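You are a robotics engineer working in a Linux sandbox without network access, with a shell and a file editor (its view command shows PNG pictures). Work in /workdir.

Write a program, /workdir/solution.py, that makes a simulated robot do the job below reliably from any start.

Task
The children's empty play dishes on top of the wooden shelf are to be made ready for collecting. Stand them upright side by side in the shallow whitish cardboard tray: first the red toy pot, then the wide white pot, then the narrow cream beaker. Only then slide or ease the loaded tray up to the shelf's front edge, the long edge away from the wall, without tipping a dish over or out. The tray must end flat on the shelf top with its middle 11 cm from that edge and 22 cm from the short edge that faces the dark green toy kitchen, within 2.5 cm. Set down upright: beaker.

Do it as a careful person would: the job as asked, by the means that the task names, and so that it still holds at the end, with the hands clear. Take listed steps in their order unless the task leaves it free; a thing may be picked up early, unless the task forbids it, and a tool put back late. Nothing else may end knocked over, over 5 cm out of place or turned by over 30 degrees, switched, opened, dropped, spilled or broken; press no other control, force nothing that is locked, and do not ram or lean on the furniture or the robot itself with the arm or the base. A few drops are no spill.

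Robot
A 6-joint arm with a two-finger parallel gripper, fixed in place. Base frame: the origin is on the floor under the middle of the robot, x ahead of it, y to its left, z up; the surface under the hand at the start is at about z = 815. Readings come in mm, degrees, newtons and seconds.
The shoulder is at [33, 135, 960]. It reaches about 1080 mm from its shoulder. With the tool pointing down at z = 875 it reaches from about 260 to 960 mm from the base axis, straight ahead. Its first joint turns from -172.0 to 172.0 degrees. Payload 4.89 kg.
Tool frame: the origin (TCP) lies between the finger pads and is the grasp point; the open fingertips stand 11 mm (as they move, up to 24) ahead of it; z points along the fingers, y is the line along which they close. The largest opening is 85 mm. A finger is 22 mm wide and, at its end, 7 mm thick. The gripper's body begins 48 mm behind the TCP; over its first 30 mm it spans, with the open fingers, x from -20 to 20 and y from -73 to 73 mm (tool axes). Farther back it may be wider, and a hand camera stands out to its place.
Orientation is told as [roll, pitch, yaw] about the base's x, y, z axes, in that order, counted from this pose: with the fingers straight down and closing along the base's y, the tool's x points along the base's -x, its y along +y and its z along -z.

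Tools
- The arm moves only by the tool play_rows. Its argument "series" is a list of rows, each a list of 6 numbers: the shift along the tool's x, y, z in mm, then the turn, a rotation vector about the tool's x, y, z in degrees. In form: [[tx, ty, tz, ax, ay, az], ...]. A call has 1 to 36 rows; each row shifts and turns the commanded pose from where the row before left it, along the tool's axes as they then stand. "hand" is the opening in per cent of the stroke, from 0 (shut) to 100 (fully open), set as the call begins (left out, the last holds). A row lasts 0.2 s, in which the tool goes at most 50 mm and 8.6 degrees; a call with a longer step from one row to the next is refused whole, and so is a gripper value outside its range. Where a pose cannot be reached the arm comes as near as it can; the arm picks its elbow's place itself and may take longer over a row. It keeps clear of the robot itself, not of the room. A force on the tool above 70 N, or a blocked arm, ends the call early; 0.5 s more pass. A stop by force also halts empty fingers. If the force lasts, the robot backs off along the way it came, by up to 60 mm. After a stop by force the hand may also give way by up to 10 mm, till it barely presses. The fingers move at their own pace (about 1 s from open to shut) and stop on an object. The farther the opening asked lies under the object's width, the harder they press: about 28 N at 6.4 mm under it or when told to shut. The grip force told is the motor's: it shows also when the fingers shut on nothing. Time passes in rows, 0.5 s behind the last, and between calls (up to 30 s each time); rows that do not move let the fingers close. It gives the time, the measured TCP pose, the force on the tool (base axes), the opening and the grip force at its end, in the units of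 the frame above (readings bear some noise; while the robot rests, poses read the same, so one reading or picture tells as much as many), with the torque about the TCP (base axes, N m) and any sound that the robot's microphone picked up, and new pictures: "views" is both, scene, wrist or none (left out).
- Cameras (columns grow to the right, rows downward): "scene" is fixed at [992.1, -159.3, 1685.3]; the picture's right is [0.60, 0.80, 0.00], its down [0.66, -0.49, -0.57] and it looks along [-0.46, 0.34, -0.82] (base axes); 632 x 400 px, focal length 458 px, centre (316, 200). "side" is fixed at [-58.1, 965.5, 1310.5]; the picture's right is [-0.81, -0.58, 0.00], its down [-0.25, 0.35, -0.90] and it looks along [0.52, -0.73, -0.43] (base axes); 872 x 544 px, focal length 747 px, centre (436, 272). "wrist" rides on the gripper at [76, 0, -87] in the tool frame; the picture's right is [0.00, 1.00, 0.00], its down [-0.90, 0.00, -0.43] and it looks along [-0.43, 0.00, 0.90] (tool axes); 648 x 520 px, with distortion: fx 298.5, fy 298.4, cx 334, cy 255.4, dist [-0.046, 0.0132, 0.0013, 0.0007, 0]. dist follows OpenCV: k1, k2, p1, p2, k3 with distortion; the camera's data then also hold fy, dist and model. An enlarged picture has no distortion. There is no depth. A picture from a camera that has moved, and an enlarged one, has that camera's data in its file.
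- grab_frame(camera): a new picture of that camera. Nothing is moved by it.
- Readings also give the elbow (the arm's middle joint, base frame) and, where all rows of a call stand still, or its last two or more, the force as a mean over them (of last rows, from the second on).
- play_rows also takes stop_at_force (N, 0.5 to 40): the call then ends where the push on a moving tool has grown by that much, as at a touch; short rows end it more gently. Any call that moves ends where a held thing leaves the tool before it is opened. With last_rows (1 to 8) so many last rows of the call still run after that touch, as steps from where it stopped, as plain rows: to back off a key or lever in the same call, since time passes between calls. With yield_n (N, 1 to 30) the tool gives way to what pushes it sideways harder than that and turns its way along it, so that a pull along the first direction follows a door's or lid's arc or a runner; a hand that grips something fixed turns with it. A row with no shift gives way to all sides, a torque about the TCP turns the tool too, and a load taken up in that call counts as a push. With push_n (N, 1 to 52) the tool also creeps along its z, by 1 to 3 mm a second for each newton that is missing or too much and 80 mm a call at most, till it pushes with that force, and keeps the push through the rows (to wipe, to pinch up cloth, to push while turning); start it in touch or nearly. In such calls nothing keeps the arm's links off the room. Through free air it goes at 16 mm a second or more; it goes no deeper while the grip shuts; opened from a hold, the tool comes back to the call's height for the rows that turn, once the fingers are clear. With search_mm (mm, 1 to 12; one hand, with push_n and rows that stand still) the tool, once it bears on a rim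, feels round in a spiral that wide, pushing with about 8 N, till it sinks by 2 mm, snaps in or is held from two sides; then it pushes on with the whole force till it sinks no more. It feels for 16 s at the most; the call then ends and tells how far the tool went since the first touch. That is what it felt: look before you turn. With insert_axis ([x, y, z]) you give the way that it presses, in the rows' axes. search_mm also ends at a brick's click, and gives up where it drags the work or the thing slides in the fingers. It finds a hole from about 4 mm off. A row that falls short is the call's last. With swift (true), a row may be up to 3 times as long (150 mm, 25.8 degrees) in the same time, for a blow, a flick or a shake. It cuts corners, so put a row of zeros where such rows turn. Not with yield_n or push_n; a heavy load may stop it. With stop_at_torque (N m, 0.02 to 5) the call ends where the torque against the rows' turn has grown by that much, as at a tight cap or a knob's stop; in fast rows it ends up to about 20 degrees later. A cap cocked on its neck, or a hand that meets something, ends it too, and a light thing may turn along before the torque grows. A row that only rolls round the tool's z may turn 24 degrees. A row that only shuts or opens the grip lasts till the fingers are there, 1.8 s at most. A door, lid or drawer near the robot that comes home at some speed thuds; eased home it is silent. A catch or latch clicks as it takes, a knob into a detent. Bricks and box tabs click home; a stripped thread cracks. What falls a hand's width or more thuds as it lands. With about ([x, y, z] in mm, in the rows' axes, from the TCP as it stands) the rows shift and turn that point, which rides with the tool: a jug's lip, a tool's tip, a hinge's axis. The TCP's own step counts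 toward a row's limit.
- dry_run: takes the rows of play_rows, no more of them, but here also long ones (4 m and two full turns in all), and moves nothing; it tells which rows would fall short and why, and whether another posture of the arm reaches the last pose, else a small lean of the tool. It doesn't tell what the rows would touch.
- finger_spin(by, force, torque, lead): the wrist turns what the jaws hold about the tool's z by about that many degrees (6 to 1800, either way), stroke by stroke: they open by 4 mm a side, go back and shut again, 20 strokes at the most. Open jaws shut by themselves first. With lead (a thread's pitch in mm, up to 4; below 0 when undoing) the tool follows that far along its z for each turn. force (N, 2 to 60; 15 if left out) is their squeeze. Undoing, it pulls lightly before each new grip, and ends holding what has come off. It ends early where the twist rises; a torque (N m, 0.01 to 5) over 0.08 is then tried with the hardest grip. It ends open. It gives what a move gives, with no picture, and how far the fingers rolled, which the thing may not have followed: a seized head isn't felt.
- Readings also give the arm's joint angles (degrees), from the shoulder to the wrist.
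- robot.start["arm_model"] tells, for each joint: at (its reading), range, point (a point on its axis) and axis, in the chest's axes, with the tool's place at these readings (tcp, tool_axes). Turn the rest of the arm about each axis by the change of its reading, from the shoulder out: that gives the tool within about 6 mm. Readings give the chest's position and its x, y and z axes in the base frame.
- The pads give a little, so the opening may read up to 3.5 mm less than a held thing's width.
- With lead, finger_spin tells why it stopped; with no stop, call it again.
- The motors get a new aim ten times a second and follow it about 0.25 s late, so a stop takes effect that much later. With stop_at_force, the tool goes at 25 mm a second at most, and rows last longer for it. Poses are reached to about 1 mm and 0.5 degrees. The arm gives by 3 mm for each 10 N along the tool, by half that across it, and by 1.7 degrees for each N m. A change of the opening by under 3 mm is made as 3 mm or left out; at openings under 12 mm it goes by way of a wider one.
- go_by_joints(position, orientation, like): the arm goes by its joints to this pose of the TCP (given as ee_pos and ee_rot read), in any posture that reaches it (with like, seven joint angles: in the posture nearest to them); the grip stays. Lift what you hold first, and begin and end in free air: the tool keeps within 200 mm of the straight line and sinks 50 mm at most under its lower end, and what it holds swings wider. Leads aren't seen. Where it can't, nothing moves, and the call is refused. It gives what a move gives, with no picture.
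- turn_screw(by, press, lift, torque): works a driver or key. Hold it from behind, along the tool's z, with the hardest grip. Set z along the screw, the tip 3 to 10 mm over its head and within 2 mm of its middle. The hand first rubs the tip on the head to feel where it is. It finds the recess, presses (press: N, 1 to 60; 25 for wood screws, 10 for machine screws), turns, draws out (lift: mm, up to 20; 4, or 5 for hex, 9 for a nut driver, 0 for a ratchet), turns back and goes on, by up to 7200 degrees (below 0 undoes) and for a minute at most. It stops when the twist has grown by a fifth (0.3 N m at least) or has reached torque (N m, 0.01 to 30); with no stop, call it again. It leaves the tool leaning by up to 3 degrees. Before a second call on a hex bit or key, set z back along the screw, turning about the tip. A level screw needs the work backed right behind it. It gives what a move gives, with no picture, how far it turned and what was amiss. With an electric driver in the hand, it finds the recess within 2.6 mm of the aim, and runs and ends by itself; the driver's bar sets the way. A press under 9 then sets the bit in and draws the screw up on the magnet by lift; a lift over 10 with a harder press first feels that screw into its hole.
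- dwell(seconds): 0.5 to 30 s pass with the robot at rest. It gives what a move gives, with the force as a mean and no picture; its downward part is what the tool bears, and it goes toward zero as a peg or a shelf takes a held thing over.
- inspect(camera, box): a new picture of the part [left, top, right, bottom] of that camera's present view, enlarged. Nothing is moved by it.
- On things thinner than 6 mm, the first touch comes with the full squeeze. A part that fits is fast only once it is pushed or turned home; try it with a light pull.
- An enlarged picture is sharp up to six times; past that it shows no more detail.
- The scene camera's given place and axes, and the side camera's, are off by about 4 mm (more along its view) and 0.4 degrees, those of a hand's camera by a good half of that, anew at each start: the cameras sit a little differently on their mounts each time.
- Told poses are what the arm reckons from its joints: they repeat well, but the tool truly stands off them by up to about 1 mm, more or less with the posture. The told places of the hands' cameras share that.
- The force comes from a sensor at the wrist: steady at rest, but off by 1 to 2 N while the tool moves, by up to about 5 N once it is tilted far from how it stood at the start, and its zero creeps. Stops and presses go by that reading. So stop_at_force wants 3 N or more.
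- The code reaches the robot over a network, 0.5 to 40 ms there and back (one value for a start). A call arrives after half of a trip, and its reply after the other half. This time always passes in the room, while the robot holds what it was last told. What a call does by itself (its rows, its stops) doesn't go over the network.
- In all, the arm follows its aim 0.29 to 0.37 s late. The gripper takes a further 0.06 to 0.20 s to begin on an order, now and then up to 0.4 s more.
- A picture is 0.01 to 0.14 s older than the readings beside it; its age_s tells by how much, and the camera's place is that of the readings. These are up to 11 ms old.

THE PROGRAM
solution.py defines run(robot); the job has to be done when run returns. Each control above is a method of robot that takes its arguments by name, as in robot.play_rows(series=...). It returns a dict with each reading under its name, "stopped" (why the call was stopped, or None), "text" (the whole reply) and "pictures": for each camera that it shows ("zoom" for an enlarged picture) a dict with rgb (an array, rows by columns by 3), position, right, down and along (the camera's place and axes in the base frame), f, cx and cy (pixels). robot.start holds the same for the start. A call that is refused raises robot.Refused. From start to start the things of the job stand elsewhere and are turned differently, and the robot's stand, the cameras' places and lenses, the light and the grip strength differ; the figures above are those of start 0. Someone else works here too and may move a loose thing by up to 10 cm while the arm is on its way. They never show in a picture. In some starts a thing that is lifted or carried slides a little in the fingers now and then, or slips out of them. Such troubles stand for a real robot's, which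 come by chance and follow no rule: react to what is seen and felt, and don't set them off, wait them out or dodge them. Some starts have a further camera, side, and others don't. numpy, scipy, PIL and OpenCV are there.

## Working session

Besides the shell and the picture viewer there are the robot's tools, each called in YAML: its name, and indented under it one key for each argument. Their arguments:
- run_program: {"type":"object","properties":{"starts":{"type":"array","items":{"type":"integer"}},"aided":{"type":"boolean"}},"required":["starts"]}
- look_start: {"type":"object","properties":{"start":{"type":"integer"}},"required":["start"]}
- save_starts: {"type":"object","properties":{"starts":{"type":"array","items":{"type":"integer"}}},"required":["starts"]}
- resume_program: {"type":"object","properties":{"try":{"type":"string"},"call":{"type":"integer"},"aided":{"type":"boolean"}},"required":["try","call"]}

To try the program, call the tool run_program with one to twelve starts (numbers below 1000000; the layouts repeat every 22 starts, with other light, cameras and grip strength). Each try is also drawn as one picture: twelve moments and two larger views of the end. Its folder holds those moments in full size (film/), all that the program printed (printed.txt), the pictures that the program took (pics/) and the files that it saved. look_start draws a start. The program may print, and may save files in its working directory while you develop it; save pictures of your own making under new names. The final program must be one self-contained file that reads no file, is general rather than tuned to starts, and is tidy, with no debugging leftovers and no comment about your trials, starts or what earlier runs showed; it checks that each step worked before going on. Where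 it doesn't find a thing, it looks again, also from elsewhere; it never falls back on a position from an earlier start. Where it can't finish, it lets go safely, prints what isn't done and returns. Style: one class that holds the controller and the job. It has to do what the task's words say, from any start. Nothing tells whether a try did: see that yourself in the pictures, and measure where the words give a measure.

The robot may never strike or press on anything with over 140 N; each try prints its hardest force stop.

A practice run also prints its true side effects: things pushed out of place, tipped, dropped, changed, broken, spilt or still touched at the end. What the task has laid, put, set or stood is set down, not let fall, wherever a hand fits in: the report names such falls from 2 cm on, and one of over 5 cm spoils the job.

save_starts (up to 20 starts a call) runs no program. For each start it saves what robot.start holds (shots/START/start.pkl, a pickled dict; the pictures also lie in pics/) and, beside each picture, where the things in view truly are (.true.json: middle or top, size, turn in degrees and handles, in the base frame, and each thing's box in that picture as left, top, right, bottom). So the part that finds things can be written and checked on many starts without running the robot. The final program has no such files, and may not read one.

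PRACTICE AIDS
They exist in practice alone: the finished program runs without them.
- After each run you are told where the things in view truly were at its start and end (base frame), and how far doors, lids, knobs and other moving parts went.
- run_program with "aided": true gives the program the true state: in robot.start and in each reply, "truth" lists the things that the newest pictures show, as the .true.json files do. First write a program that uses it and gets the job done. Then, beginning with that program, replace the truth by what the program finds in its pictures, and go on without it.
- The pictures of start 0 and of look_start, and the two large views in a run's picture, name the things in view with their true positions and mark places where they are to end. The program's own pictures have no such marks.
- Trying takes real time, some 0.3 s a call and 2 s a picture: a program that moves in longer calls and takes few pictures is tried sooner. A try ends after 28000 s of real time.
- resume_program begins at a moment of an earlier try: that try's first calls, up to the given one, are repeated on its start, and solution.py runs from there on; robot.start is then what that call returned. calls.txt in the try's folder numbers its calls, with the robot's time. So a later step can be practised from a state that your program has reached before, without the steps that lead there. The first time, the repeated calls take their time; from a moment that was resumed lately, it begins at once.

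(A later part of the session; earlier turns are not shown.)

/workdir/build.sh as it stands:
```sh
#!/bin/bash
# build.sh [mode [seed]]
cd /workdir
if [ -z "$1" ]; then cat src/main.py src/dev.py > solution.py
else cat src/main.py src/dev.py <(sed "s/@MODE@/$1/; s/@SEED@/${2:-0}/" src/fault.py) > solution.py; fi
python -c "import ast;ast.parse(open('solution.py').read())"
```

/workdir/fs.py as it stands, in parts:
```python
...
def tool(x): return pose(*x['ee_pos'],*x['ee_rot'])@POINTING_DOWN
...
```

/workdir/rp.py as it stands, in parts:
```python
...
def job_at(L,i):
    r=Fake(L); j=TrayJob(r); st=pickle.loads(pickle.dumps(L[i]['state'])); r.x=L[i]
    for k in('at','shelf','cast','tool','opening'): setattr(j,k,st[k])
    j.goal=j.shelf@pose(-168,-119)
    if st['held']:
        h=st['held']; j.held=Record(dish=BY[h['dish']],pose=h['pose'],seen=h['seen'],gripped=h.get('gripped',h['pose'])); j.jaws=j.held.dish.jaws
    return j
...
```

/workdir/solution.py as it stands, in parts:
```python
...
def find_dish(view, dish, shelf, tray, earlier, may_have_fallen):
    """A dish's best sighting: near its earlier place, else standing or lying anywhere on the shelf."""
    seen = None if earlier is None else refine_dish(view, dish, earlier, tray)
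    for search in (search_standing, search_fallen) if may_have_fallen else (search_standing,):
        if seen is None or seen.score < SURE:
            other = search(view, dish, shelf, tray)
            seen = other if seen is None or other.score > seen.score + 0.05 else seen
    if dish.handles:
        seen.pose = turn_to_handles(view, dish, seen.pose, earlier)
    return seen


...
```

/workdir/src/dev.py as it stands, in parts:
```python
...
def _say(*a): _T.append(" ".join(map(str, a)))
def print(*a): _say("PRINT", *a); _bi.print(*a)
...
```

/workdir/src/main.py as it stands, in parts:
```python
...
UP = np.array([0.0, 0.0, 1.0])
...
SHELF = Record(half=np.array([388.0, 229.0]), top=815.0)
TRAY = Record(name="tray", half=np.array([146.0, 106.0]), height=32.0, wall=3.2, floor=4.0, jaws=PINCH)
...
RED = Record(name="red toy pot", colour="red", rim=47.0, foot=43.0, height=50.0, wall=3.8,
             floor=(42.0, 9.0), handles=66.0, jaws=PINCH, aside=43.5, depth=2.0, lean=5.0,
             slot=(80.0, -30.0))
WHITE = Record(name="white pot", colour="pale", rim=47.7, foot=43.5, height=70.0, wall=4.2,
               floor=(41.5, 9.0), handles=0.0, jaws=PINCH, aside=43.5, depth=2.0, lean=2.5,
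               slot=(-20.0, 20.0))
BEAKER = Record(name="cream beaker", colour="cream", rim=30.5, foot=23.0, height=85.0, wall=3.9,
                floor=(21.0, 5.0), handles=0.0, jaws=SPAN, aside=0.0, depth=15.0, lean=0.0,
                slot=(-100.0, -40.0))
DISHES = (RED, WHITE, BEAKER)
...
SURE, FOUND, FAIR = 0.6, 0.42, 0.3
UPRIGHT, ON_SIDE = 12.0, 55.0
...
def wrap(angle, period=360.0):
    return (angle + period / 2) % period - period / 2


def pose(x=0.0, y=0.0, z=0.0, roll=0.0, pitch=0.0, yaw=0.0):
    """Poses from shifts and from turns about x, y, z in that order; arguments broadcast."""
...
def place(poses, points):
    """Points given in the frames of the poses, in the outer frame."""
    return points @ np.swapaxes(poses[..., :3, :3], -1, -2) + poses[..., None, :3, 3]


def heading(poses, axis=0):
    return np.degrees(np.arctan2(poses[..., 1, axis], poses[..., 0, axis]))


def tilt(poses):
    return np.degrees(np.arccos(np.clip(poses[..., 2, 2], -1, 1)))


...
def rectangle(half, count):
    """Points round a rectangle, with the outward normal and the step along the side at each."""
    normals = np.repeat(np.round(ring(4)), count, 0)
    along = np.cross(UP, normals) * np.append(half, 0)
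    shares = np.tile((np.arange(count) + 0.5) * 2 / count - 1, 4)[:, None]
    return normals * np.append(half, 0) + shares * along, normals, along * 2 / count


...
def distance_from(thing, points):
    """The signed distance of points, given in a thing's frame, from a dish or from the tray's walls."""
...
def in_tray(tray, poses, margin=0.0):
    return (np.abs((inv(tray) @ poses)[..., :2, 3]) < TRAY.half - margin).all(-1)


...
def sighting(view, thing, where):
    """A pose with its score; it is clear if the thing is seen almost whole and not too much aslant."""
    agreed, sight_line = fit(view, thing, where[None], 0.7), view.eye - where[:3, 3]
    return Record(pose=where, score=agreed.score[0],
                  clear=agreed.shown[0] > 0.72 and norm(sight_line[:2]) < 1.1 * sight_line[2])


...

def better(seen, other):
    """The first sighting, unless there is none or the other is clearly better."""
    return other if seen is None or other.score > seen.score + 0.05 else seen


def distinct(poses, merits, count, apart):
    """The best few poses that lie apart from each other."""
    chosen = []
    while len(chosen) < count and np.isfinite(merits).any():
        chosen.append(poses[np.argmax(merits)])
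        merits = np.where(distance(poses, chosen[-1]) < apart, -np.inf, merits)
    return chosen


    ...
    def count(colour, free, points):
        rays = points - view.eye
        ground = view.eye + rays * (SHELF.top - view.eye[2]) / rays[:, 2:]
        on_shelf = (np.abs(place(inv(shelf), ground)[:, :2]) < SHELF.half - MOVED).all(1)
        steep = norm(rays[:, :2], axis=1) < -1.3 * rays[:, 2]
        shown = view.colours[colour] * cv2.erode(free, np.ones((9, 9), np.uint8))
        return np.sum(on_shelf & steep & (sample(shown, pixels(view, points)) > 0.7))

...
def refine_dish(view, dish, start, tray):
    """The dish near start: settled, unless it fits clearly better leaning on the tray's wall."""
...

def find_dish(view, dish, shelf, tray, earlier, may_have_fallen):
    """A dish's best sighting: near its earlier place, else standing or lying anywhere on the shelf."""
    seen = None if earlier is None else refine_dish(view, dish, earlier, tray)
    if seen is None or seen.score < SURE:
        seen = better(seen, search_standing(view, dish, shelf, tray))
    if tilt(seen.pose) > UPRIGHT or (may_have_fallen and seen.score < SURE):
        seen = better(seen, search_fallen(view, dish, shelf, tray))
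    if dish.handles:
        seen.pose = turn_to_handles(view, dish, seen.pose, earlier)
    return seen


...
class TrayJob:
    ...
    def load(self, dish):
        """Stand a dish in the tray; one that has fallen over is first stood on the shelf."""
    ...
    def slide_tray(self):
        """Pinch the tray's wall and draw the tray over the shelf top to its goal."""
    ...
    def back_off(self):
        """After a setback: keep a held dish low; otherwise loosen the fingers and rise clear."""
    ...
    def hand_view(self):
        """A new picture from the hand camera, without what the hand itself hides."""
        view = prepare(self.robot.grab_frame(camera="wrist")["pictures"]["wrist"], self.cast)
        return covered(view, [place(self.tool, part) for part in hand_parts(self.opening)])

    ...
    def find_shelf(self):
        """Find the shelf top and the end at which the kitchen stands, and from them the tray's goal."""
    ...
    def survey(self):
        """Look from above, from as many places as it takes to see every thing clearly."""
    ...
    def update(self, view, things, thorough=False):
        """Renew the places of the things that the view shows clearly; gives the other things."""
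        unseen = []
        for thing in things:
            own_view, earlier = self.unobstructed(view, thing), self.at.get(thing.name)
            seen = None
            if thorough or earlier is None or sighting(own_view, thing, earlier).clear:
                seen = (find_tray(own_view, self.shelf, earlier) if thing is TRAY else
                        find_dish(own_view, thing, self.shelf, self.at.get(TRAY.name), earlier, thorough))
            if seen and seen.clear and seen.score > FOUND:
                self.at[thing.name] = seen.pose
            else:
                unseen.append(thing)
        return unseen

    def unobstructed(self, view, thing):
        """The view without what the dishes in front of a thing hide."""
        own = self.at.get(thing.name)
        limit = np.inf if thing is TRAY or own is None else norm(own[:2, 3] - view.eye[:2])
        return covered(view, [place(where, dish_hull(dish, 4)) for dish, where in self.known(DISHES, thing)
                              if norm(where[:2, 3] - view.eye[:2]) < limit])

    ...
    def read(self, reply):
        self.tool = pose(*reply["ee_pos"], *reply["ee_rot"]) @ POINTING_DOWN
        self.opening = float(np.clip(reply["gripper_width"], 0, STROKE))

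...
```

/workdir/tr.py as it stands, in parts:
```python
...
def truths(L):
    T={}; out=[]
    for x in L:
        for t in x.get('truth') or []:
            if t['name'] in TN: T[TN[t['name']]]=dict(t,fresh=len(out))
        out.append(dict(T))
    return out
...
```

```bash
cd /workdir && python - <<'EOF'
s=open('src/main.py').read()
a=s.index('def find_dish('); b=s.index('    if dish.handles:\n        seen.pose = turn')
s=s[:a]+'''def find_dish(view, dish, shelf, tray, earlier):
    """A dish's best sighting: near its earlier place, else standing or lying anywhere on the shelf."""
    seen = None if earlier is None else refine_dish(view, dish, earlier, tray)
    for search in (search_standing, search_fallen):
        if seen is None or seen.score < SURE or tilt(seen.pose) > UPRIGHT:
            other = search(view, dish, shelf, tray)
            seen = other if seen is None or other.score > seen.score + 0.05 else seen
'''+s[b:]
a=s.index('def better('); b=s.index('def distinct(')
s=s[:a]+s[b:]
s=s.replace("self.at.get(TRAY.name), earlier, thorough))","self.at.get(TRAY.name), earlier))")
open('src/main.py','w').write(s)
EOF
export OMP_NUM_THREADS=1 OPENBLAS_NUM_THREADS=1
cat > t11.py <<'EOF'
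# false finds: search from nothing in every high view of logged runs
from tr import *
n=bad=0; worst=[]
for d in sorted(sum((glob.glob(a) for a in sys.argv[1:]),[])):
    L=pickle.load(open(d+'/log.pkl','rb')); TT=truths(L)
    I=[i for i,x in enumerate(L) if 'state' in x and x['state']['shelf'] is not None and x['state']['tool'][2,3]>960 and not x['state']['held'] and 'tray' in x['state']['at']]
    for i in I[::2]:
        T=TT[i]
        for D in DISHES:
            j=job_at(L,i); v=j.hand_view(); t=T[D.name]
            j.at.pop(D.name,None)
            s=find_dish(j.unobstructed(v,D),D,j.shelf,j.at['tray'],None)
            e=(s.pose@pose(z=D.height/2))[:3,3]-t['centre']; n+=1
            if norm(e)>10 or abs(tilt(s.pose)-t['tilt'])>8:
                worst.append(round(float(s.score),2)*s.clear)
                if s.clear and s.score>0.33: print(f"{d[-8:]} {i} z{j.tool[2,3]:.0f} {D.name[:5]} true t{t['tilt']} -> t{tilt(s.pose):.0f} sc {s.score:.2f} err {e.round(0)}",flush=True)
print(n,len(worst),sorted(worst)[-10:])
EOF
timeout 570 python t11.py 'runs/008*'
```

```text
_start25 11 z992 white true t0 -> t52 sc 0.53 err [301. -55.  25.]
_start25 46 z1015 white true t0 -> t74 sc 0.66 err [-144.   -5.   13.]
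_start27 11 z992 white true t0 -> t80 sc 0.50 err [190.  -6.  14.]
_start27 47 z1016 white true t0 -> t53 sc 0.54 err [-150.   29.   17.]
_start33 46 z1015 white true t0 -> t74 sc 0.61 err [-136.   -3.   13.]
_start35 46 z1015 white true t0 -> t65 sc 0.63 err [-149.   13.   15.]
_start37 11 z992 white true t0 -> t65 sc 0.55 err [232.  52.  19.]
_start37 47 z1014 white true t0 -> t63 sc 0.62 err [-146.   18.   16.]
_start37 65 z978 cream true t0 -> t47 sc 0.56 err [ 6. 28.  3.]
_start39 11 z992 white true t0 -> t87 sc 0.61 err [226. -59.  11.]
_start39 47 z1016 white true t0 -> t67 sc 0.61 err [-146.  -12.   15.]
153 52 [np.float64(0.53), np.float64(0.54), np.float64(0.55), np.float64(0.56), np.float64(0.61), np.float64(0.61), np.float64(0.61), np.float64(0.62), np.float64(0.63), np.float64(0.66)]
```

```bash
cd /workdir && grep -n "def find_dish" -A 12 src/main.py && grep -n "def survey" -A 32 src/main.py
```

```text
613:def find_dish(view, dish, shelf, tray, earlier):
614-    """A dish's best sighting: near its earlier place, else standing or lying anywhere on the shelf."""
615-    seen = None if earlier is None else refine_dish(view, dish, earlier, tray)
616-    for search in (search_standing, search_fallen):
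617-        if seen is None or seen.score < SURE or tilt(seen.pose) > UPRIGHT:
618-            other = search(view, dish, shelf, tray)
619-            seen = other if seen is None or other.score > seen.score + 0.05 else seen
620-    if dish.handles:
621-        seen.pose = turn_to_handles(view, dish, seen.pose, earlier)
622-    return seen
623-
624-
625-# ---------------------------------------------------------------- the controller and the job
807:    def survey(self):
808-        """Look from above, from as many places as it takes to see every thing clearly."""
809-        alongs = [(inv(self.shelf) @ where)[0, 3] for where in self.at.values()] or [150]
810-        middle = np.clip((min(alongs) + max(alongs)) / 2, -180, 150)
811-        lookouts = [(middle, 0, 0), (-180, 0, 30), (150, 0, 30), (0, -35, 60), (180, 30, 90), (-200, 30, 90)]
812-        wanted = THINGS
813-        for count, (along, yaw, lower) in enumerate(lookouts):
814-            self.travel(self.lookout(self.shelf, along, yaw, lower), opening=STROKE)
815-            wanted = self.update(self.hand_view(), wanted, thorough=count > 0)
816-            if not wanted:
817-                return
818-        raise RuntimeError("could not find the " + " and the ".join(thing.name for thing in wanted))
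819-
820-    def update(self, view, things, thorough=False):
821-        """Renew the places of the things that the view shows clearly; gives the other things."""
822-        unseen = []
823-        for thing in things:
824-            own_view, earlier = self.unobstructed(view, thing), self.at.get(thing.name)
825-            seen = None
826-            if thorough or earlier is None or sighting(own_view, thing, earlier).clear:
827-                seen = (find_tray(own_view, self.shelf, earlier) if thing is TRAY else
828-                        find_dish(own_view, thing, self.shelf, self.at.get(TRAY.name), earlier))
829-            if seen and seen.clear and seen.score > FOUND:
830-                self.at[thing.name] = seen.pose
831-            else:
832-                unseen.append(thing)
833-        return unseen
834-
835-    def unobstructed(self, view, thing):
836-        """The view without what the dishes in front of a thing hide."""
837-        own = self.at.get(thing.name)
838-        limit = np.inf if thing is TRAY or own is None else norm(own[:2, 3] - view.eye[:2])
839-        return covered(view, [place(where, dish_hull(dish, 4)) for dish, where in self.known(DISHES, thing)
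```

```bash
cd /workdir && python - <<'EOF'
s=open('src/main.py').read()
def sub(a,b):
    global s
    assert s.count(a)==1,(a,s.count(a))
    s=s.replace(a,b)
sub('def find_dish(view, dish, shelf, tray, earlier):','def find_dish(view, dish, shelf, tray, earlier, may_have_fallen):')
sub('    for search in (search_standing, search_fallen):\n','    for search in (search_standing, search_fallen) if may_have_fallen else (search_standing,):\n')
sub("self.at.get(TRAY.name), earlier))","self.at.get(TRAY.name), earlier, thorough))")
sub("        for count, (along, yaw, lower) in enumerate(lookouts):","        for along, yaw, lower in lookouts:")
sub("wanted, thorough=count > 0)","wanted, thorough=True)")
sub("            if thorough or earlier is None or sighting(own_view, thing, earlier).clear:","            if thorough or sighting(own_view, thing, earlier).clear:")
sub("            if seen and seen.clear and seen.score > FOUND:","            if seen and seen.clear and seen.score > (FOUND if tilt(seen.pose) < UPRIGHT else SURE):")
open('src/main.py','w').write(s)
EOF
export OMP_NUM_THREADS=1 OPENBLAS_NUM_THREADS=1
cat > t12.py <<'EOF'
# false finds: search from nothing in the two first high views of logged runs
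from tr import *
n=0; worst=[]; good=[]
for d in sorted(sum((glob.glob(a) for a in sys.argv[1:]),[])):
    L=pickle.load(open(d+'/log.pkl','rb')); TT=truths(L)
    k=[i for i,x in enumerate(L) if 'state' in x and x['state']['shelf'] is not None and 'tray' in x['state']['at']][0]
    for i in (5,7):
        assert L[i]['call']=='grab_frame'
        T=TT[9]; x=L[i-1]
        for D in DISHES:
            j=job_at(L,k); j.robot.x=L[i]; j.read(x); v=j.hand_view(); t=T[D.name]
            j.at.pop(D.name,None)
            s=find_dish(j.unobstructed(v,D),D,j.shelf,j.at['tray'],None,True)
            e=(s.pose@pose(z=D.height/2))[:3,3]-t['centre']; n+=1
            if norm(e)>12 or abs(tilt(s.pose)-t['tilt'])>8:
                worst.append(round(float(s.score*s.clear),2))
                if s.clear and s.score>0.33: print(f"{d[-8:]} {i} {D.name[:5]} true t{t['tilt']} -> t{tilt(s.pose):.0f} sc {s.score:.2f} err {e.round(0)}",flush=True)
            elif s.clear: good.append(round(float(s.score),2))
print(n,len(worst),sorted(worst)[-10:],sorted(good)[:10])
EOF
timeout 570 python t12.py 'runs/008*' 'runs/009*'
```

```text
144 7 [-0.0, 0.0, 0.0, 0.07, 0.09, 0.1, 0.13] [0.6, 0.65, 0.66, 0.67, 0.69, 0.7, 0.7, 0.71, 0.72, 0.72]
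```

```bash
cd /workdir && cat >> src/fault.py <<'EOF'
    def _corrupt(s, thing):
        P = s.at[thing.name]
        for _ in range(200):
            a, r = s.rng.uniform(0, 6.28), s.rng.uniform(25, 100)
            Q = pose(r * np.cos(a), r * np.sin(a)) @ P @ pose(yaw=s.rng.uniform(-15, 15))
            if (np.abs((inv(s.shelf) @ Q)[:2, 3]) < SHELF.half - (TRAY.half + 10 if thing is TRAY else 60)).all(): break
        inside = [d.name for d in DISHES if thing is TRAY and d.name in s.at and in_tray(P, s.at[d.name])]
        for n in inside + [thing.name]: s.at[n] = Q @ inv(P) @ s.at[n]
        _say("CORRUPT", thing.name, (Q - P)[:2, 3], round(float(wrap(heading(Q) - heading(P)))))
    def next_step(s):
        if _MODE == "stale" and s.goal is None:
            s.find_shelf(); s.survey()
            if s.rng.random() < 0.75:
                goal, P = s.goal, s.at["tray"]
                for _ in range(2000):
                    Q = pose(*s.rng.uniform(-70, 70, 2)) @ P @ pose(yaw=s.rng.uniform(-28, 28))
                    edge = place(Q, rectangle(TRAY.half, 10)[0])
                    ok = (np.abs(place(inv(s.shelf), edge)[:, :2]) < SHELF.half - 5).all()
                    ok = ok and all(distance_from(d, place(inv(s.at[d.name]), edge + 10 * UP)).min() > 25 for d in DISHES)
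                    if ok: break
                if ok:
                    s.goal = Q
                    try: s.slide_tray()
                    except RuntimeError: s.back_off()
                    s.goal = goal
                    _say("SHOVED", (Q - P)[:2, 3], round(float(wrap(heading(Q) - heading(P)))))
            s.at = {}
            s.when = [("set", RED), ("set", WHITE), ("set", BEAKER), ("grasp", TRAY), ("grasp", TRAY), ("grasp", BEAKER)][s.rng.integers(6)]
        return super().next_step()
    when = None
    def grasp(s, thing, choose):
        if s.when and s.when[0] == "grasp" and s.when[1] is thing:
            s.when = None; s._corrupt(thing)
        return super().grasp(thing, choose)
    def set_down(s, spots, into_tray=False):
        if s.when and s.when[0] == "set" and s.when[1] is s.held.dish:
            s.when = None; s._corrupt(TRAY)
        return super().set_down(spots, into_tray)
EOF
./build.sh drop 0
```

```text
(no output)
```

run_program:
  starts: [2,5,7,8,10,11,12,13,14,15,16,17]
  aided: true

```text
start 2: the program ran to its end; ended at 178 s after 107 calls; force stops 0; side effects: none; picture: runs/010_start2/film.png
truly, at the start (base frame, mm): toy pot middle [621.0, 45.0, 840.0], turned 38.0 degrees; white pairs tray middle [677.0, 304.0, 831.0], turned -45.0 degrees; white oil pot middle [460.0, 209.0, 850.0], turned -33.0 degrees; white beaker middle [455.0, 420.0, 858.0], turned 108.0 degrees; pine shelf top top [578.0, 342.0, 815.0], turned -45.0 degrees
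truly, at the end (base frame, mm): toy pot middle [411.0, 300.0, 844.0], turned 32.0 degrees; white pairs tray middle [375.0, 377.0, 831.0], turned -45.0 degrees; white oil pot middle [376.0, 405.0, 854.0], turned -34.0 degrees; white beaker middle [278.0, 421.0, 862.0], turned 139.0 degrees; pine shelf top top [578.0, 342.0, 815.0], turned -45.0 degrees
Setback: test drop.
Done: the dishes stand in the tray, and the tray is at the front edge.

start 5: the program ran to its end; ended at 168 s after 85 calls; force stops 0; side effects: toy cup tipped; picture: runs/010_start5/film.png
truly, at the start (base frame, mm): toy pot middle [729.0, 8.0, 840.0], turned -45.0 degrees; white pairs tray middle [871.0, 173.0, 831.0], turned -45.0 degrees; white oil pot middle [571.0, 175.0, 850.0], turned -76.0 degrees; white beaker middle [583.0, 375.0, 858.0], turned 7.0 degrees; pine shelf top top [648.0, 342.0, 815.0], turned -45.0 degrees
truly, at the end (base frame, mm): toy pot middle [906.0, 95.0, 844.0], turned 30.0 degrees; white pairs tray middle [871.0, 173.0, 831.0], turned -45.0 degrees; white oil pot middle [874.0, 202.0, 854.0], turned -58.0 degrees; white beaker middle [765.0, 188.0, 846.0], turned 40.0 degrees; pine shelf top top [648.0, 342.0, 815.0], turned -45.0 degrees
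Setback: test drop.
Setback: the hand has no room to move the cream beaker.
Setback: the hand has no room to move the cream beaker.
Setback: the hand has no room to move the cream beaker.
Setback: the hand has no room to move the cream beaker.
Setback: the hand has no room to move the cream beaker.
Setback: the hand has no room to move the cream beaker.
Setback: the hand has no room to move the cream beaker.
Setback: the hand has no room to move the cream beaker.
Setback: the hand has no room to move the cream beaker.
Setback: the hand has no room to move the cream beaker.
Setback: the hand has no room to move the cream beaker.
Setback: the hand has no room to move the cream beaker.
Setback: the hand has no room to move the cream beaker.
Not done: loading the cream beaker, sliding the tray.

start 7: the program ran to its end; ended at 187 s after 109 calls; force stops 0; side effects: none; picture: runs/010_start7/film.png
truly, at the start (base frame, mm): toy pot middle [614.0, 192.0, 840.0], turned 69.0 degrees; white pairs tray middle [739.0, 375.0, 831.0], turned -45.0 degrees; white oil pot middle [470.0, 267.0, 850.0], turned 31.0 degrees; white beaker middle [443.0, 416.0, 858.0], turned 104.0 degrees; pine shelf top top [613.0, 377.0, 815.0], turned -45.0 degrees
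truly, at the end (base frame, mm): toy pot middle [431.0, 347.0, 844.0], turned 32.0 degrees; white pairs tray middle [409.0, 414.0, 831.0], turned -45.0 degrees; white oil pot middle [410.0, 451.0, 854.0], turned 30.0 degrees; white beaker middle [312.0, 453.0, 862.0], turned 139.0 degrees; pine shelf top top [613.0, 377.0, 815.0], turned -45.0 degrees
Setback: test drop.
Done: the dishes stand in the tray, and the tray is at the front edge.

start 8: the program ran to its end; ended at 188 s after 114 calls; force stops 0; side effects: none; picture: runs/010_start8/film.png
truly, at the start (base frame, mm): toy pot middle [733.0, 91.0, 840.0], turned -174.0 degrees; white pairs tray middle [827.0, 327.0, 831.0], turned -45.0 degrees; white oil pot middle [583.0, 203.0, 850.0], turned -45.0 degrees; white beaker middle [537.0, 310.0, 858.0], turned -169.0 degrees; pine shelf top top [613.0, 377.0, 815.0], turned -45.0 degrees
truly, at the end (base frame, mm): toy pot middle [447.0, 329.0, 844.0], turned -142.0 degrees; white pairs tray middle [411.0, 408.0, 831.0], turned -45.0 degrees; white oil pot middle [412.0, 438.0, 854.0], turned -41.0 degrees; white beaker middle [313.0, 452.0, 862.0], turned -122.0 degrees; pine shelf top top [613.0, 377.0, 815.0], turned -45.0 degrees
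Setback: the white pot has moved.
Setback: test drop.
Setback: the cream beaker slipped out of the fingers.
Done: the dishes stand in the tray, and the tray is at the front edge.

start 10: the program ran to its end; ended at 186 s after 107 calls; force stops 0; side effects: none; picture: runs/010_start10/film.png
truly, at the start (base frame, mm): toy pot middle [652.0, 165.0, 840.0], turned 134.0 degrees; white pairs tray middle [752.0, 380.0, 831.0], turned -45.0 degrees; white oil pot middle [543.0, 276.0, 850.0], turned 95.0 degrees; white beaker middle [437.0, 414.0, 858.0], turned 81.0 degrees; pine shelf top top [648.0, 412.0, 815.0], turned -45.0 degrees
truly, at the end (base frame, mm): toy pot middle [483.0, 362.0, 844.0], turned -153.0 degrees; white pairs tray middle [444.0, 446.0, 831.0], turned -45.0 degrees; white oil pot middle [447.0, 472.0, 854.0], turned 18.0 degrees; white beaker middle [349.0, 485.0, 862.0], turned 81.0 degrees; pine shelf top top [648.0, 412.0, 815.0], turned -45.0 degrees
Setback: test drop.
Done: the dishes stand in the tray, and the tray is at the front edge.

start 11: the program ran to its end; ended at 182 s after 108 calls; force stops 0; side effects: none; picture: runs/010_start11/film.png
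truly, at the start (base frame, mm): toy pot middle [694.0, 166.0, 840.0], turned 120.0 degrees; white pairs tray middle [840.0, 356.0, 831.0], turned -45.0 degrees; white oil pot middle [569.0, 267.0, 850.0], turned -114.0 degrees; white beaker middle [609.0, 416.0, 858.0], turned -171.0 degrees; pine shelf top top [648.0, 412.0, 815.0], turned -45.0 degrees
truly, at the end (base frame, mm): toy pot middle [480.0, 367.0, 844.0], turned -159.0 degrees; white pairs tray middle [446.0, 445.0, 831.0], turned -45.0 degrees; white oil pot middle [445.0, 476.0, 854.0], turned -63.0 degrees; white beaker middle [347.0, 489.0, 862.0], turned -144.0 degrees; pine shelf top top [648.0, 412.0, 815.0], turned -45.0 degrees
Setback: test drop.
Done: the dishes stand in the tray, and the tray is at the front edge.

start 12: the program ran to its end; ended at 202 s after 120 calls; force stops 0; side effects: none; picture: runs/010_start12/film.png
truly, at the start (base frame, mm): toy pot middle [622.0, 193.0, 840.0], turned -177.0 degrees; white pairs tray middle [763.0, 370.0, 831.0], turned -45.0 degrees; white oil pot middle [448.0, 374.0, 850.0], turned 0.0 degrees; white beaker middle [547.0, 534.0, 858.0], turned 18.0 degrees; pine shelf top top [648.0, 342.0, 815.0], turned -45.0 degrees
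truly, at the end (base frame, mm): toy pot middle [479.0, 293.0, 844.0], turned -154.0 degrees; white pairs tray middle [445.0, 376.0, 831.0], turned -45.0 degrees; white oil pot middle [446.0, 402.0, 854.0], turned 49.0 degrees; white beaker middle [346.0, 417.0, 862.0], turned -27.0 degrees; pine shelf top top [648.0, 342.0, 815.0], turned -45.0 degrees
Setback: the red toy pot has moved.
Setback: test drop.
Done: the dishes stand in the tray, and the tray is at the front edge.

start 13: the program ran to its end; ended at 195 s after 108 calls; force stops 0; side effects: none; picture: runs/010_start13/film.png
truly, at the start (base frame, mm): toy pot middle [745.0, 80.0, 840.0], turned 32.0 degrees; white pairs tray middle [840.0, 296.0, 831.0], turned -45.0 degrees; white oil pot middle [560.0, 188.0, 850.0], turned -56.0 degrees; white beaker middle [570.0, 395.0, 858.0], turned 90.0 degrees; pine shelf top top [648.0, 342.0, 815.0], turned -45.0 degrees
truly, at the end (base frame, mm): toy pot middle [476.0, 300.0, 844.0], turned 28.0 degrees; white pairs tray middle [444.0, 379.0, 831.0], turned -45.0 degrees; white oil pot middle [444.0, 409.0, 854.0], turned -71.0 degrees; white beaker middle [343.0, 421.0, 862.0], turned 89.0 degrees; pine shelf top top [648.0, 342.0, 815.0], turned -45.0 degrees
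Setback: test drop.
Done: the dishes stand in the tray, and the tray is at the front edge.

start 14: the program ran to its end; ended at 193 s after 109 calls; force stops 0; side effects: none; picture: runs/010_start14/film.png
truly, at the start (base frame, mm): toy pot middle [810.0, 103.0, 840.0], turned 50.0 degrees; white pairs tray middle [853.0, 344.0, 831.0], turned -45.0 degrees; white oil pot middle [639.0, 183.0, 850.0], turned 21.0 degrees; white beaker middle [561.0, 391.0, 858.0], turned 1.0 degrees; pine shelf top top [648.0, 412.0, 815.0], turned -45.0 degrees; orange block box lid middle [426.0, 409.0, 686.0], turned -45.0 degrees
truly, at the end (base frame, mm): toy pot middle [473.0, 357.0, 844.0], turned 42.0 degrees; white pairs tray middle [445.0, 444.0, 831.0], turned -45.0 degrees; white oil pot middle [445.0, 475.0, 854.0], turned -7.0 degrees; white beaker middle [346.0, 486.0, 862.0], turned 2.0 degrees; pine shelf top top [648.0, 412.0, 815.0], turned -45.0 degrees
Setback: test drop.
Done: the dishes stand in the tray, and the tray is at the front edge.

start 15: the program ran to its end; ended at 198 s after 110 calls; force stops 0; side effects: none; picture: runs/010_start15/film.png
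truly, at the start (base frame, mm): toy pot middle [718.0, 74.0, 840.0], turned 161.0 degrees; white pairs tray middle [879.0, 273.0, 831.0], turned -45.0 degrees; white oil pot middle [516.0, 219.0, 850.0], turned -38.0 degrees; white beaker middle [632.0, 412.0, 858.0], turned -3.0 degrees; pine shelf top top [613.0, 377.0, 815.0], turned -45.0 degrees
truly, at the end (base frame, mm): toy pot middle [443.0, 331.0, 844.0], turned -137.0 degrees; white pairs tray middle [408.0, 410.0, 831.0], turned -45.0 degrees; white oil pot middle [405.0, 437.0, 854.0], turned -84.0 degrees; white beaker middle [307.0, 451.0, 862.0], turned -3.0 degrees; pine shelf top top [613.0, 377.0, 815.0], turned -45.0 degrees
Setback: test drop.
Done: the dishes stand in the tray, and the tray is at the front edge.

start 16: the program ran to its end; ended at 193 s after 108 calls; force stops 0; side effects: none; picture: runs/010_start16/film.png
truly, at the start (base frame, mm): toy pot middle [755.0, 132.0, 840.0], turned -138.0 degrees; white pairs tray middle [839.0, 371.0, 831.0], turned -45.0 degrees; white oil pot middle [593.0, 289.0, 850.0], turned 79.0 degrees; white beaker middle [490.0, 431.0, 858.0], turned -110.0 degrees; pine shelf top top [684.0, 377.0, 815.0], turned -45.0 degrees
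truly, at the end (base frame, mm): toy pot middle [502.0, 320.0, 844.0], turned -141.0 degrees; white pairs tray middle [478.0, 411.0, 831.0], turned -45.0 degrees; white oil pot middle [478.0, 435.0, 854.0], turned 53.0 degrees; white beaker middle [380.0, 448.0, 862.0], turned -111.0 degrees; pine shelf top top [684.0, 377.0, 815.0], turned -45.0 degrees
Setback: test drop.
Done: the dishes stand in the tray, and the tray is at the front edge.

start 17: the program ran to its end; ended at 170 s after 90 calls; force stops 0; side effects: toy cup tipped; picture: runs/010_start17/film.png
truly, at the start (base frame, mm): toy pot middle [805.0, 80.0, 840.0], turned 121.0 degrees; white pairs tray middle [815.0, 356.0, 831.0], turned -45.0 degrees; white oil pot middle [607.0, 291.0, 850.0], turned -49.0 degrees; white beaker middle [542.0, 404.0, 858.0], turned 30.0 degrees; pine shelf top top [684.0, 377.0, 815.0], turned -45.0 degrees; orange block box lid middle [461.0, 373.0, 686.0], turned -45.0 degrees
truly, at the end (base frame, mm): toy pot middle [852.0, 274.0, 844.0], turned -155.0 degrees; white pairs tray middle [815.0, 356.0, 831.0], turned -45.0 degrees; white oil pot middle [816.0, 383.0, 854.0], turned -43.0 degrees; white beaker middle [720.0, 375.0, 846.0], turned 30.0 degrees; pine shelf top top [684.0, 377.0, 815.0], turned -45.0 degrees
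Setback: the white pot has moved.
Setback: test drop.
Setback: the hand has no room to move the cream beaker.
Setback: the hand has no room to move the cream beaker.
Setback: the hand has no room to move the cream beaker.
Setback: the hand has no room to move the cream beaker.
Setback: the hand has no room to move the cream beaker.
Setback: the hand has no room to move the cream beaker.
Setback: the hand has no room to move the cream beaker.
Setback: the hand has no room to move the cream beaker.
Setback: the hand has no room to move the cream beaker.
Setback: the hand has no room to move the cream beaker.
Setback: the hand has no room to move the cream beaker.
Setback: the hand has no room to move the cream beaker.
Not done: loading the cream beaker, sliding the tray.
```

```bash
cd /workdir && cp src/main.py src/main_v2.py && ./build.sh stale 0
```

```text
(no output)
```

run_program:
  starts: [18,19,20,21,22,23,24,25,26,27,28,29]
  aided: true

```text
start 18: the program ran to its end; ended at 179 s after 105 calls; force stops 0; side effects: none; picture: runs/011_start18/film.png
truly, at the start (base frame, mm): toy pot middle [717.0, -40.0, 840.0], turned 115.0 degrees; white pairs tray middle [858.0, 194.0, 831.0], turned -45.0 degrees; white oil pot middle [544.0, 132.0, 850.0], turned 96.0 degrees; white beaker middle [617.0, 330.0, 858.0], turned -90.0 degrees; pine shelf top top [613.0, 306.0, 815.0], turned -45.0 degrees
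truly, at the end (base frame, mm): toy pot middle [442.0, 254.0, 844.0], turned 23.0 degrees; white pairs tray middle [407.0, 335.0, 831.0], turned -45.0 degrees; white oil pot middle [409.0, 358.0, 854.0], turned 46.0 degrees; white beaker middle [307.0, 376.0, 862.0], turned -92.0 degrees; pine shelf top top [613.0, 306.0, 815.0], turned -45.0 degrees
Setback: the tray has moved.
Done: the dishes stand in the tray, and the tray is at the front edge.

start 19: the program ran to its end; ended at 134 s after 79 calls; force stops 0; side effects: none; picture: runs/011_start19/film.png
truly, at the start (base frame, mm): toy pot middle [680.0, 194.0, 840.0], turned 35.0 degrees; white pairs tray middle [756.0, 401.0, 831.0], turned -45.0 degrees; white oil pot middle [590.0, 308.0, 850.0], turned 40.0 degrees; white beaker middle [511.0, 448.0, 858.0], turned -90.0 degrees; pine shelf top top [613.0, 377.0, 815.0], turned -45.0 degrees
truly, at the end (base frame, mm): toy pot middle [435.0, 352.0, 844.0], turned 30.0 degrees; white pairs tray middle [412.0, 413.0, 831.0], turned -45.0 degrees; white oil pot middle [401.0, 456.0, 854.0], turned 58.0 degrees; white beaker middle [313.0, 454.0, 862.0], turned -90.0 degrees; pine shelf top top [613.0, 377.0, 815.0], turned -45.0 degrees
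Setback: the tray has moved.
Done: the dishes stand in the tray, and the tray is at the front edge.

start 20: the program ran to its end; ended at 180 s after 107 calls; force stops 0; side effects: none; picture: runs/011_start20/film.png
truly, at the start (base frame, mm): toy pot middle [666.0, 51.0, 840.0], turned 10.0 degrees; white pairs tray middle [703.0, 328.0, 831.0], turned -45.0 degrees; white oil pot middle [446.0, 231.0, 850.0], turned 3.0 degrees; white beaker middle [392.0, 351.0, 858.0], turned 127.0 degrees; pine shelf top top [578.0, 342.0, 815.0], turned -45.0 degrees
truly, at the end (base frame, mm): toy pot middle [437.0, 297.0, 844.0], turned -1.0 degrees; white pairs tray middle [376.0, 374.0, 831.0], turned -45.0 degrees; white oil pot middle [378.0, 399.0, 854.0], turned -46.0 degrees; white beaker middle [279.0, 416.0, 862.0], turned 127.0 degrees; pine shelf top top [578.0, 342.0, 815.0], turned -45.0 degrees
Setback: the tray has moved.
Done: the dishes stand in the tray, and the tray is at the front edge.

start 21: the program ran to its end; ended at 167 s after 100 calls; force stops 0; side effects: none; picture: runs/011_start21/film.png
truly, at the start (base frame, mm): toy pot middle [530.0, 178.0, 840.0], turned 80.0 degrees; white pairs tray middle [665.0, 411.0, 831.0], turned -45.0 degrees; white oil pot middle [344.0, 337.0, 850.0], turned 56.0 degrees; white beaker middle [408.0, 575.0, 858.0], turned 95.0 degrees; pine shelf top top [542.0, 377.0, 815.0], turned -45.0 degrees
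truly, at the end (base frame, mm): toy pot middle [375.0, 332.0, 844.0], turned 30.0 degrees; white pairs tray middle [339.0, 411.0, 831.0], turned -45.0 degrees; white oil pot middle [339.0, 438.0, 854.0], turned 56.0 degrees; white beaker middle [239.0, 453.0, 862.0], turned 49.0 degrees; pine shelf top top [542.0, 377.0, 815.0], turned -45.0 degrees
Setback: the tray has moved.
Done: the dishes stand in the tray, and the tray is at the front edge.

start 22: the program ran to its end; ended at 126 s after 76 calls; force stops 0; side effects: none; picture: runs/011_start22/film.png
truly, at the start (base frame, mm): toy pot middle [613.0, 54.0, 840.0], turned 42.0 degrees; white pairs tray middle [734.0, 310.0, 831.0], turned -45.0 degrees; white oil pot middle [520.0, 253.0, 850.0], turned -144.0 degrees; white beaker middle [501.0, 405.0, 858.0], turned -153.0 degrees; pine shelf top top [578.0, 342.0, 815.0], turned -45.0 degrees
truly, at the end (base frame, mm): toy pot middle [417.0, 297.0, 844.0], turned 30.0 degrees; white pairs tray middle [378.0, 377.0, 831.0], turned -45.0 degrees; white oil pot middle [380.0, 403.0, 854.0], turned -144.0 degrees; white beaker middle [280.0, 420.0, 862.0], turned -153.0 degrees; pine shelf top top [578.0, 342.0, 815.0], turned -45.0 degrees
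Done: the dishes stand in the tray, and the tray is at the front edge.

start 23: the program ran to its end; ended at 176 s after 108 calls; force stops 0; side effects: none; picture: runs/011_start23/film.png
truly, at the start (base frame, mm): toy pot middle [736.0, 66.0, 840.0], turned 168.0 degrees; white pairs tray middle [803.0, 321.0, 831.0], turned -45.0 degrees; white oil pot middle [523.0, 218.0, 850.0], turned -75.0 degrees; white beaker middle [486.0, 431.0, 858.0], turned 16.0 degrees; pine shelf top top [613.0, 377.0, 815.0], turned -45.0 degrees
truly, at the end (base frame, mm): toy pot middle [431.0, 349.0, 844.0], turned -146.0 degrees; white pairs tray middle [412.0, 413.0, 831.0], turned -45.0 degrees; white oil pot middle [408.0, 454.0, 854.0], turned -61.0 degrees; white beaker middle [309.0, 453.0, 862.0], turned -23.0 degrees; pine shelf top top [613.0, 377.0, 815.0], turned -45.0 degrees
Setback: the tray has moved.
Done: the dishes stand in the tray, and the tray is at the front edge.

start 24: the program ran to its end; ended at 138 s after 82 calls; force stops 0; side effects: none; picture: runs/011_start24/film.png
truly, at the start (base frame, mm): toy pot middle [621.0, 45.0, 840.0], turned 38.0 degrees; white pairs tray middle [677.0, 304.0, 831.0], turned -45.0 degrees; white oil pot middle [460.0, 209.0, 850.0], turned -33.0 degrees; white beaker middle [455.0, 420.0, 858.0], turned 108.0 degrees; pine shelf top top [578.0, 342.0, 815.0], turned -45.0 degrees
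truly, at the end (base frame, mm): toy pot middle [407.0, 296.0, 844.0], turned 29.0 degrees; white pairs tray middle [372.0, 375.0, 831.0], turned -45.0 degrees; white oil pot middle [371.0, 401.0, 854.0], turned -34.0 degrees; white beaker middle [269.0, 417.0, 862.0], turned 107.0 degrees; pine shelf top top [578.0, 342.0, 815.0], turned -45.0 degrees
Setback: the tray has moved.
Done: the dishes stand in the tray, and the tray is at the front edge.

start 25: the program ran to its end; ended at 179 s after 98 calls; force stops 0; side effects: none; picture: runs/011_start25/film.png
truly, at the start (base frame, mm): toy pot middle [642.0, 204.0, 840.0], turned 125.0 degrees; white pairs tray middle [786.0, 376.0, 831.0], turned -45.0 degrees; white oil pot middle [489.0, 325.0, 850.0], turned -149.0 degrees; white beaker middle [540.0, 451.0, 858.0], turned 62.0 degrees; pine shelf top top [613.0, 448.0, 815.0], turned -45.0 degrees
truly, at the end (base frame, mm): toy pot middle [447.0, 401.0, 844.0], turned 30.0 degrees; white pairs tray middle [409.0, 484.0, 831.0], turned -45.0 degrees; white oil pot middle [413.0, 508.0, 854.0], turned -133.0 degrees; white beaker middle [312.0, 524.0, 862.0], turned 62.0 degrees; pine shelf top top [613.0, 448.0, 815.0], turned -45.0 degrees
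Setback: the tray has moved.
Setback: the tray has moved.
Done: the dishes stand in the tray, and the tray is at the front edge.

start 26: the program ran to its end; ended at 149 s after 87 calls; force stops 0; side effects: none; picture: runs/011_start26/film.png
truly, at the start (base frame, mm): toy pot middle [699.0, 114.0, 840.0], turned -65.0 degrees; white pairs tray middle [719.0, 360.0, 831.0], turned -45.0 degrees; white oil pot middle [501.0, 286.0, 850.0], turned 102.0 degrees; white beaker middle [527.0, 523.0, 858.0], turned -125.0 degrees; pine shelf top top [648.0, 342.0, 815.0], turned -45.0 degrees
truly, at the end (base frame, mm): toy pot middle [480.0, 289.0, 844.0], turned -156.0 degrees; white pairs tray middle [446.0, 373.0, 831.0], turned -45.0 degrees; white oil pot middle [441.0, 397.0, 854.0], turned 80.0 degrees; white beaker middle [346.0, 415.0, 862.0], turned -140.0 degrees; pine shelf top top [648.0, 342.0, 815.0], turned -45.0 degrees
Done: the dishes stand in the tray, and the tray is at the front edge.

start 27: the program ran to its end; ended at 143 s after 77 calls; force stops 0; side effects: none; picture: runs/011_start27/film.png
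truly, at the start (base frame, mm): toy pot middle [729.0, 8.0, 840.0], turned -45.0 degrees; white pairs tray middle [871.0, 173.0, 831.0], turned -45.0 degrees; white oil pot middle [571.0, 175.0, 850.0], turned -76.0 degrees; white beaker middle [583.0, 375.0, 858.0], turned 7.0 degrees; pine shelf top top [648.0, 342.0, 815.0], turned -45.0 degrees
truly, at the end (base frame, mm): toy pot middle [480.0, 293.0, 844.0], turned 27.0 degrees; white pairs tray middle [444.0, 373.0, 831.0], turned -45.0 degrees; white oil pot middle [444.0, 398.0, 854.0], turned -63.0 degrees; white beaker middle [343.0, 415.0, 862.0], turned 6.0 degrees; pine shelf top top [648.0, 342.0, 815.0], turned -45.0 degrees
Done: the dishes stand in the tray, and the tray is at the front edge.

start 28: the program ran to its end; ended at 197 s after 114 calls; force stops 0; side effects: none; picture: runs/011_start28/film.png
truly, at the start (base frame, mm): toy pot middle [682.0, 91.0, 840.0], turned -142.0 degrees; white pairs tray middle [821.0, 268.0, 831.0], turned -45.0 degrees; white oil pot middle [559.0, 184.0, 850.0], turned -114.0 degrees; white beaker middle [509.0, 333.0, 858.0], turned -156.0 degrees; pine shelf top top [578.0, 413.0, 815.0], turned -45.0 degrees
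truly, at the end (base frame, mm): toy pot middle [395.0, 384.0, 844.0], turned -149.0 degrees; white pairs tray middle [372.0, 446.0, 831.0], turned -45.0 degrees; white oil pot middle [373.0, 490.0, 854.0], turned -127.0 degrees; white beaker middle [276.0, 487.0, 862.0], turned -98.0 degrees; pine shelf top top [578.0, 413.0, 815.0], turned -45.0 degrees
Setback: the red toy pot has moved.
Setback: the tray has moved.
Done: the dishes stand in the tray, and the tray is at the front edge.

start 29: the program ran to its end; ended at 181 s after 106 calls; force stops 0; side effects: none; picture: runs/011_start29/film.png
truly, at the start (base frame, mm): toy pot middle [614.0, 192.0, 840.0], turned 69.0 degrees; white pairs tray middle [739.0, 375.0, 831.0], turned -45.0 degrees; white oil pot middle [470.0, 267.0, 850.0], turned 31.0 degrees; white beaker middle [443.0, 416.0, 858.0], turned 104.0 degrees; pine shelf top top [613.0, 377.0, 815.0], turned -45.0 degrees
truly, at the end (base frame, mm): toy pot middle [443.0, 332.0, 844.0], turned 29.0 degrees; white pairs tray middle [410.0, 411.0, 831.0], turned -45.0 degrees; white oil pot middle [410.0, 440.0, 854.0], turned 18.0 degrees; white beaker middle [310.0, 452.0, 862.0], turned 104.0 degrees; pine shelf top top [613.0, 377.0, 815.0], turned -45.0 degrees
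Setback: the hand fell short (stopped in row 4: the held thing left the tool; the commanded pose is now the measured one).
Setback: the tray has moved.
Done: the dishes stand in the tray, and the tray is at the front edge.
```

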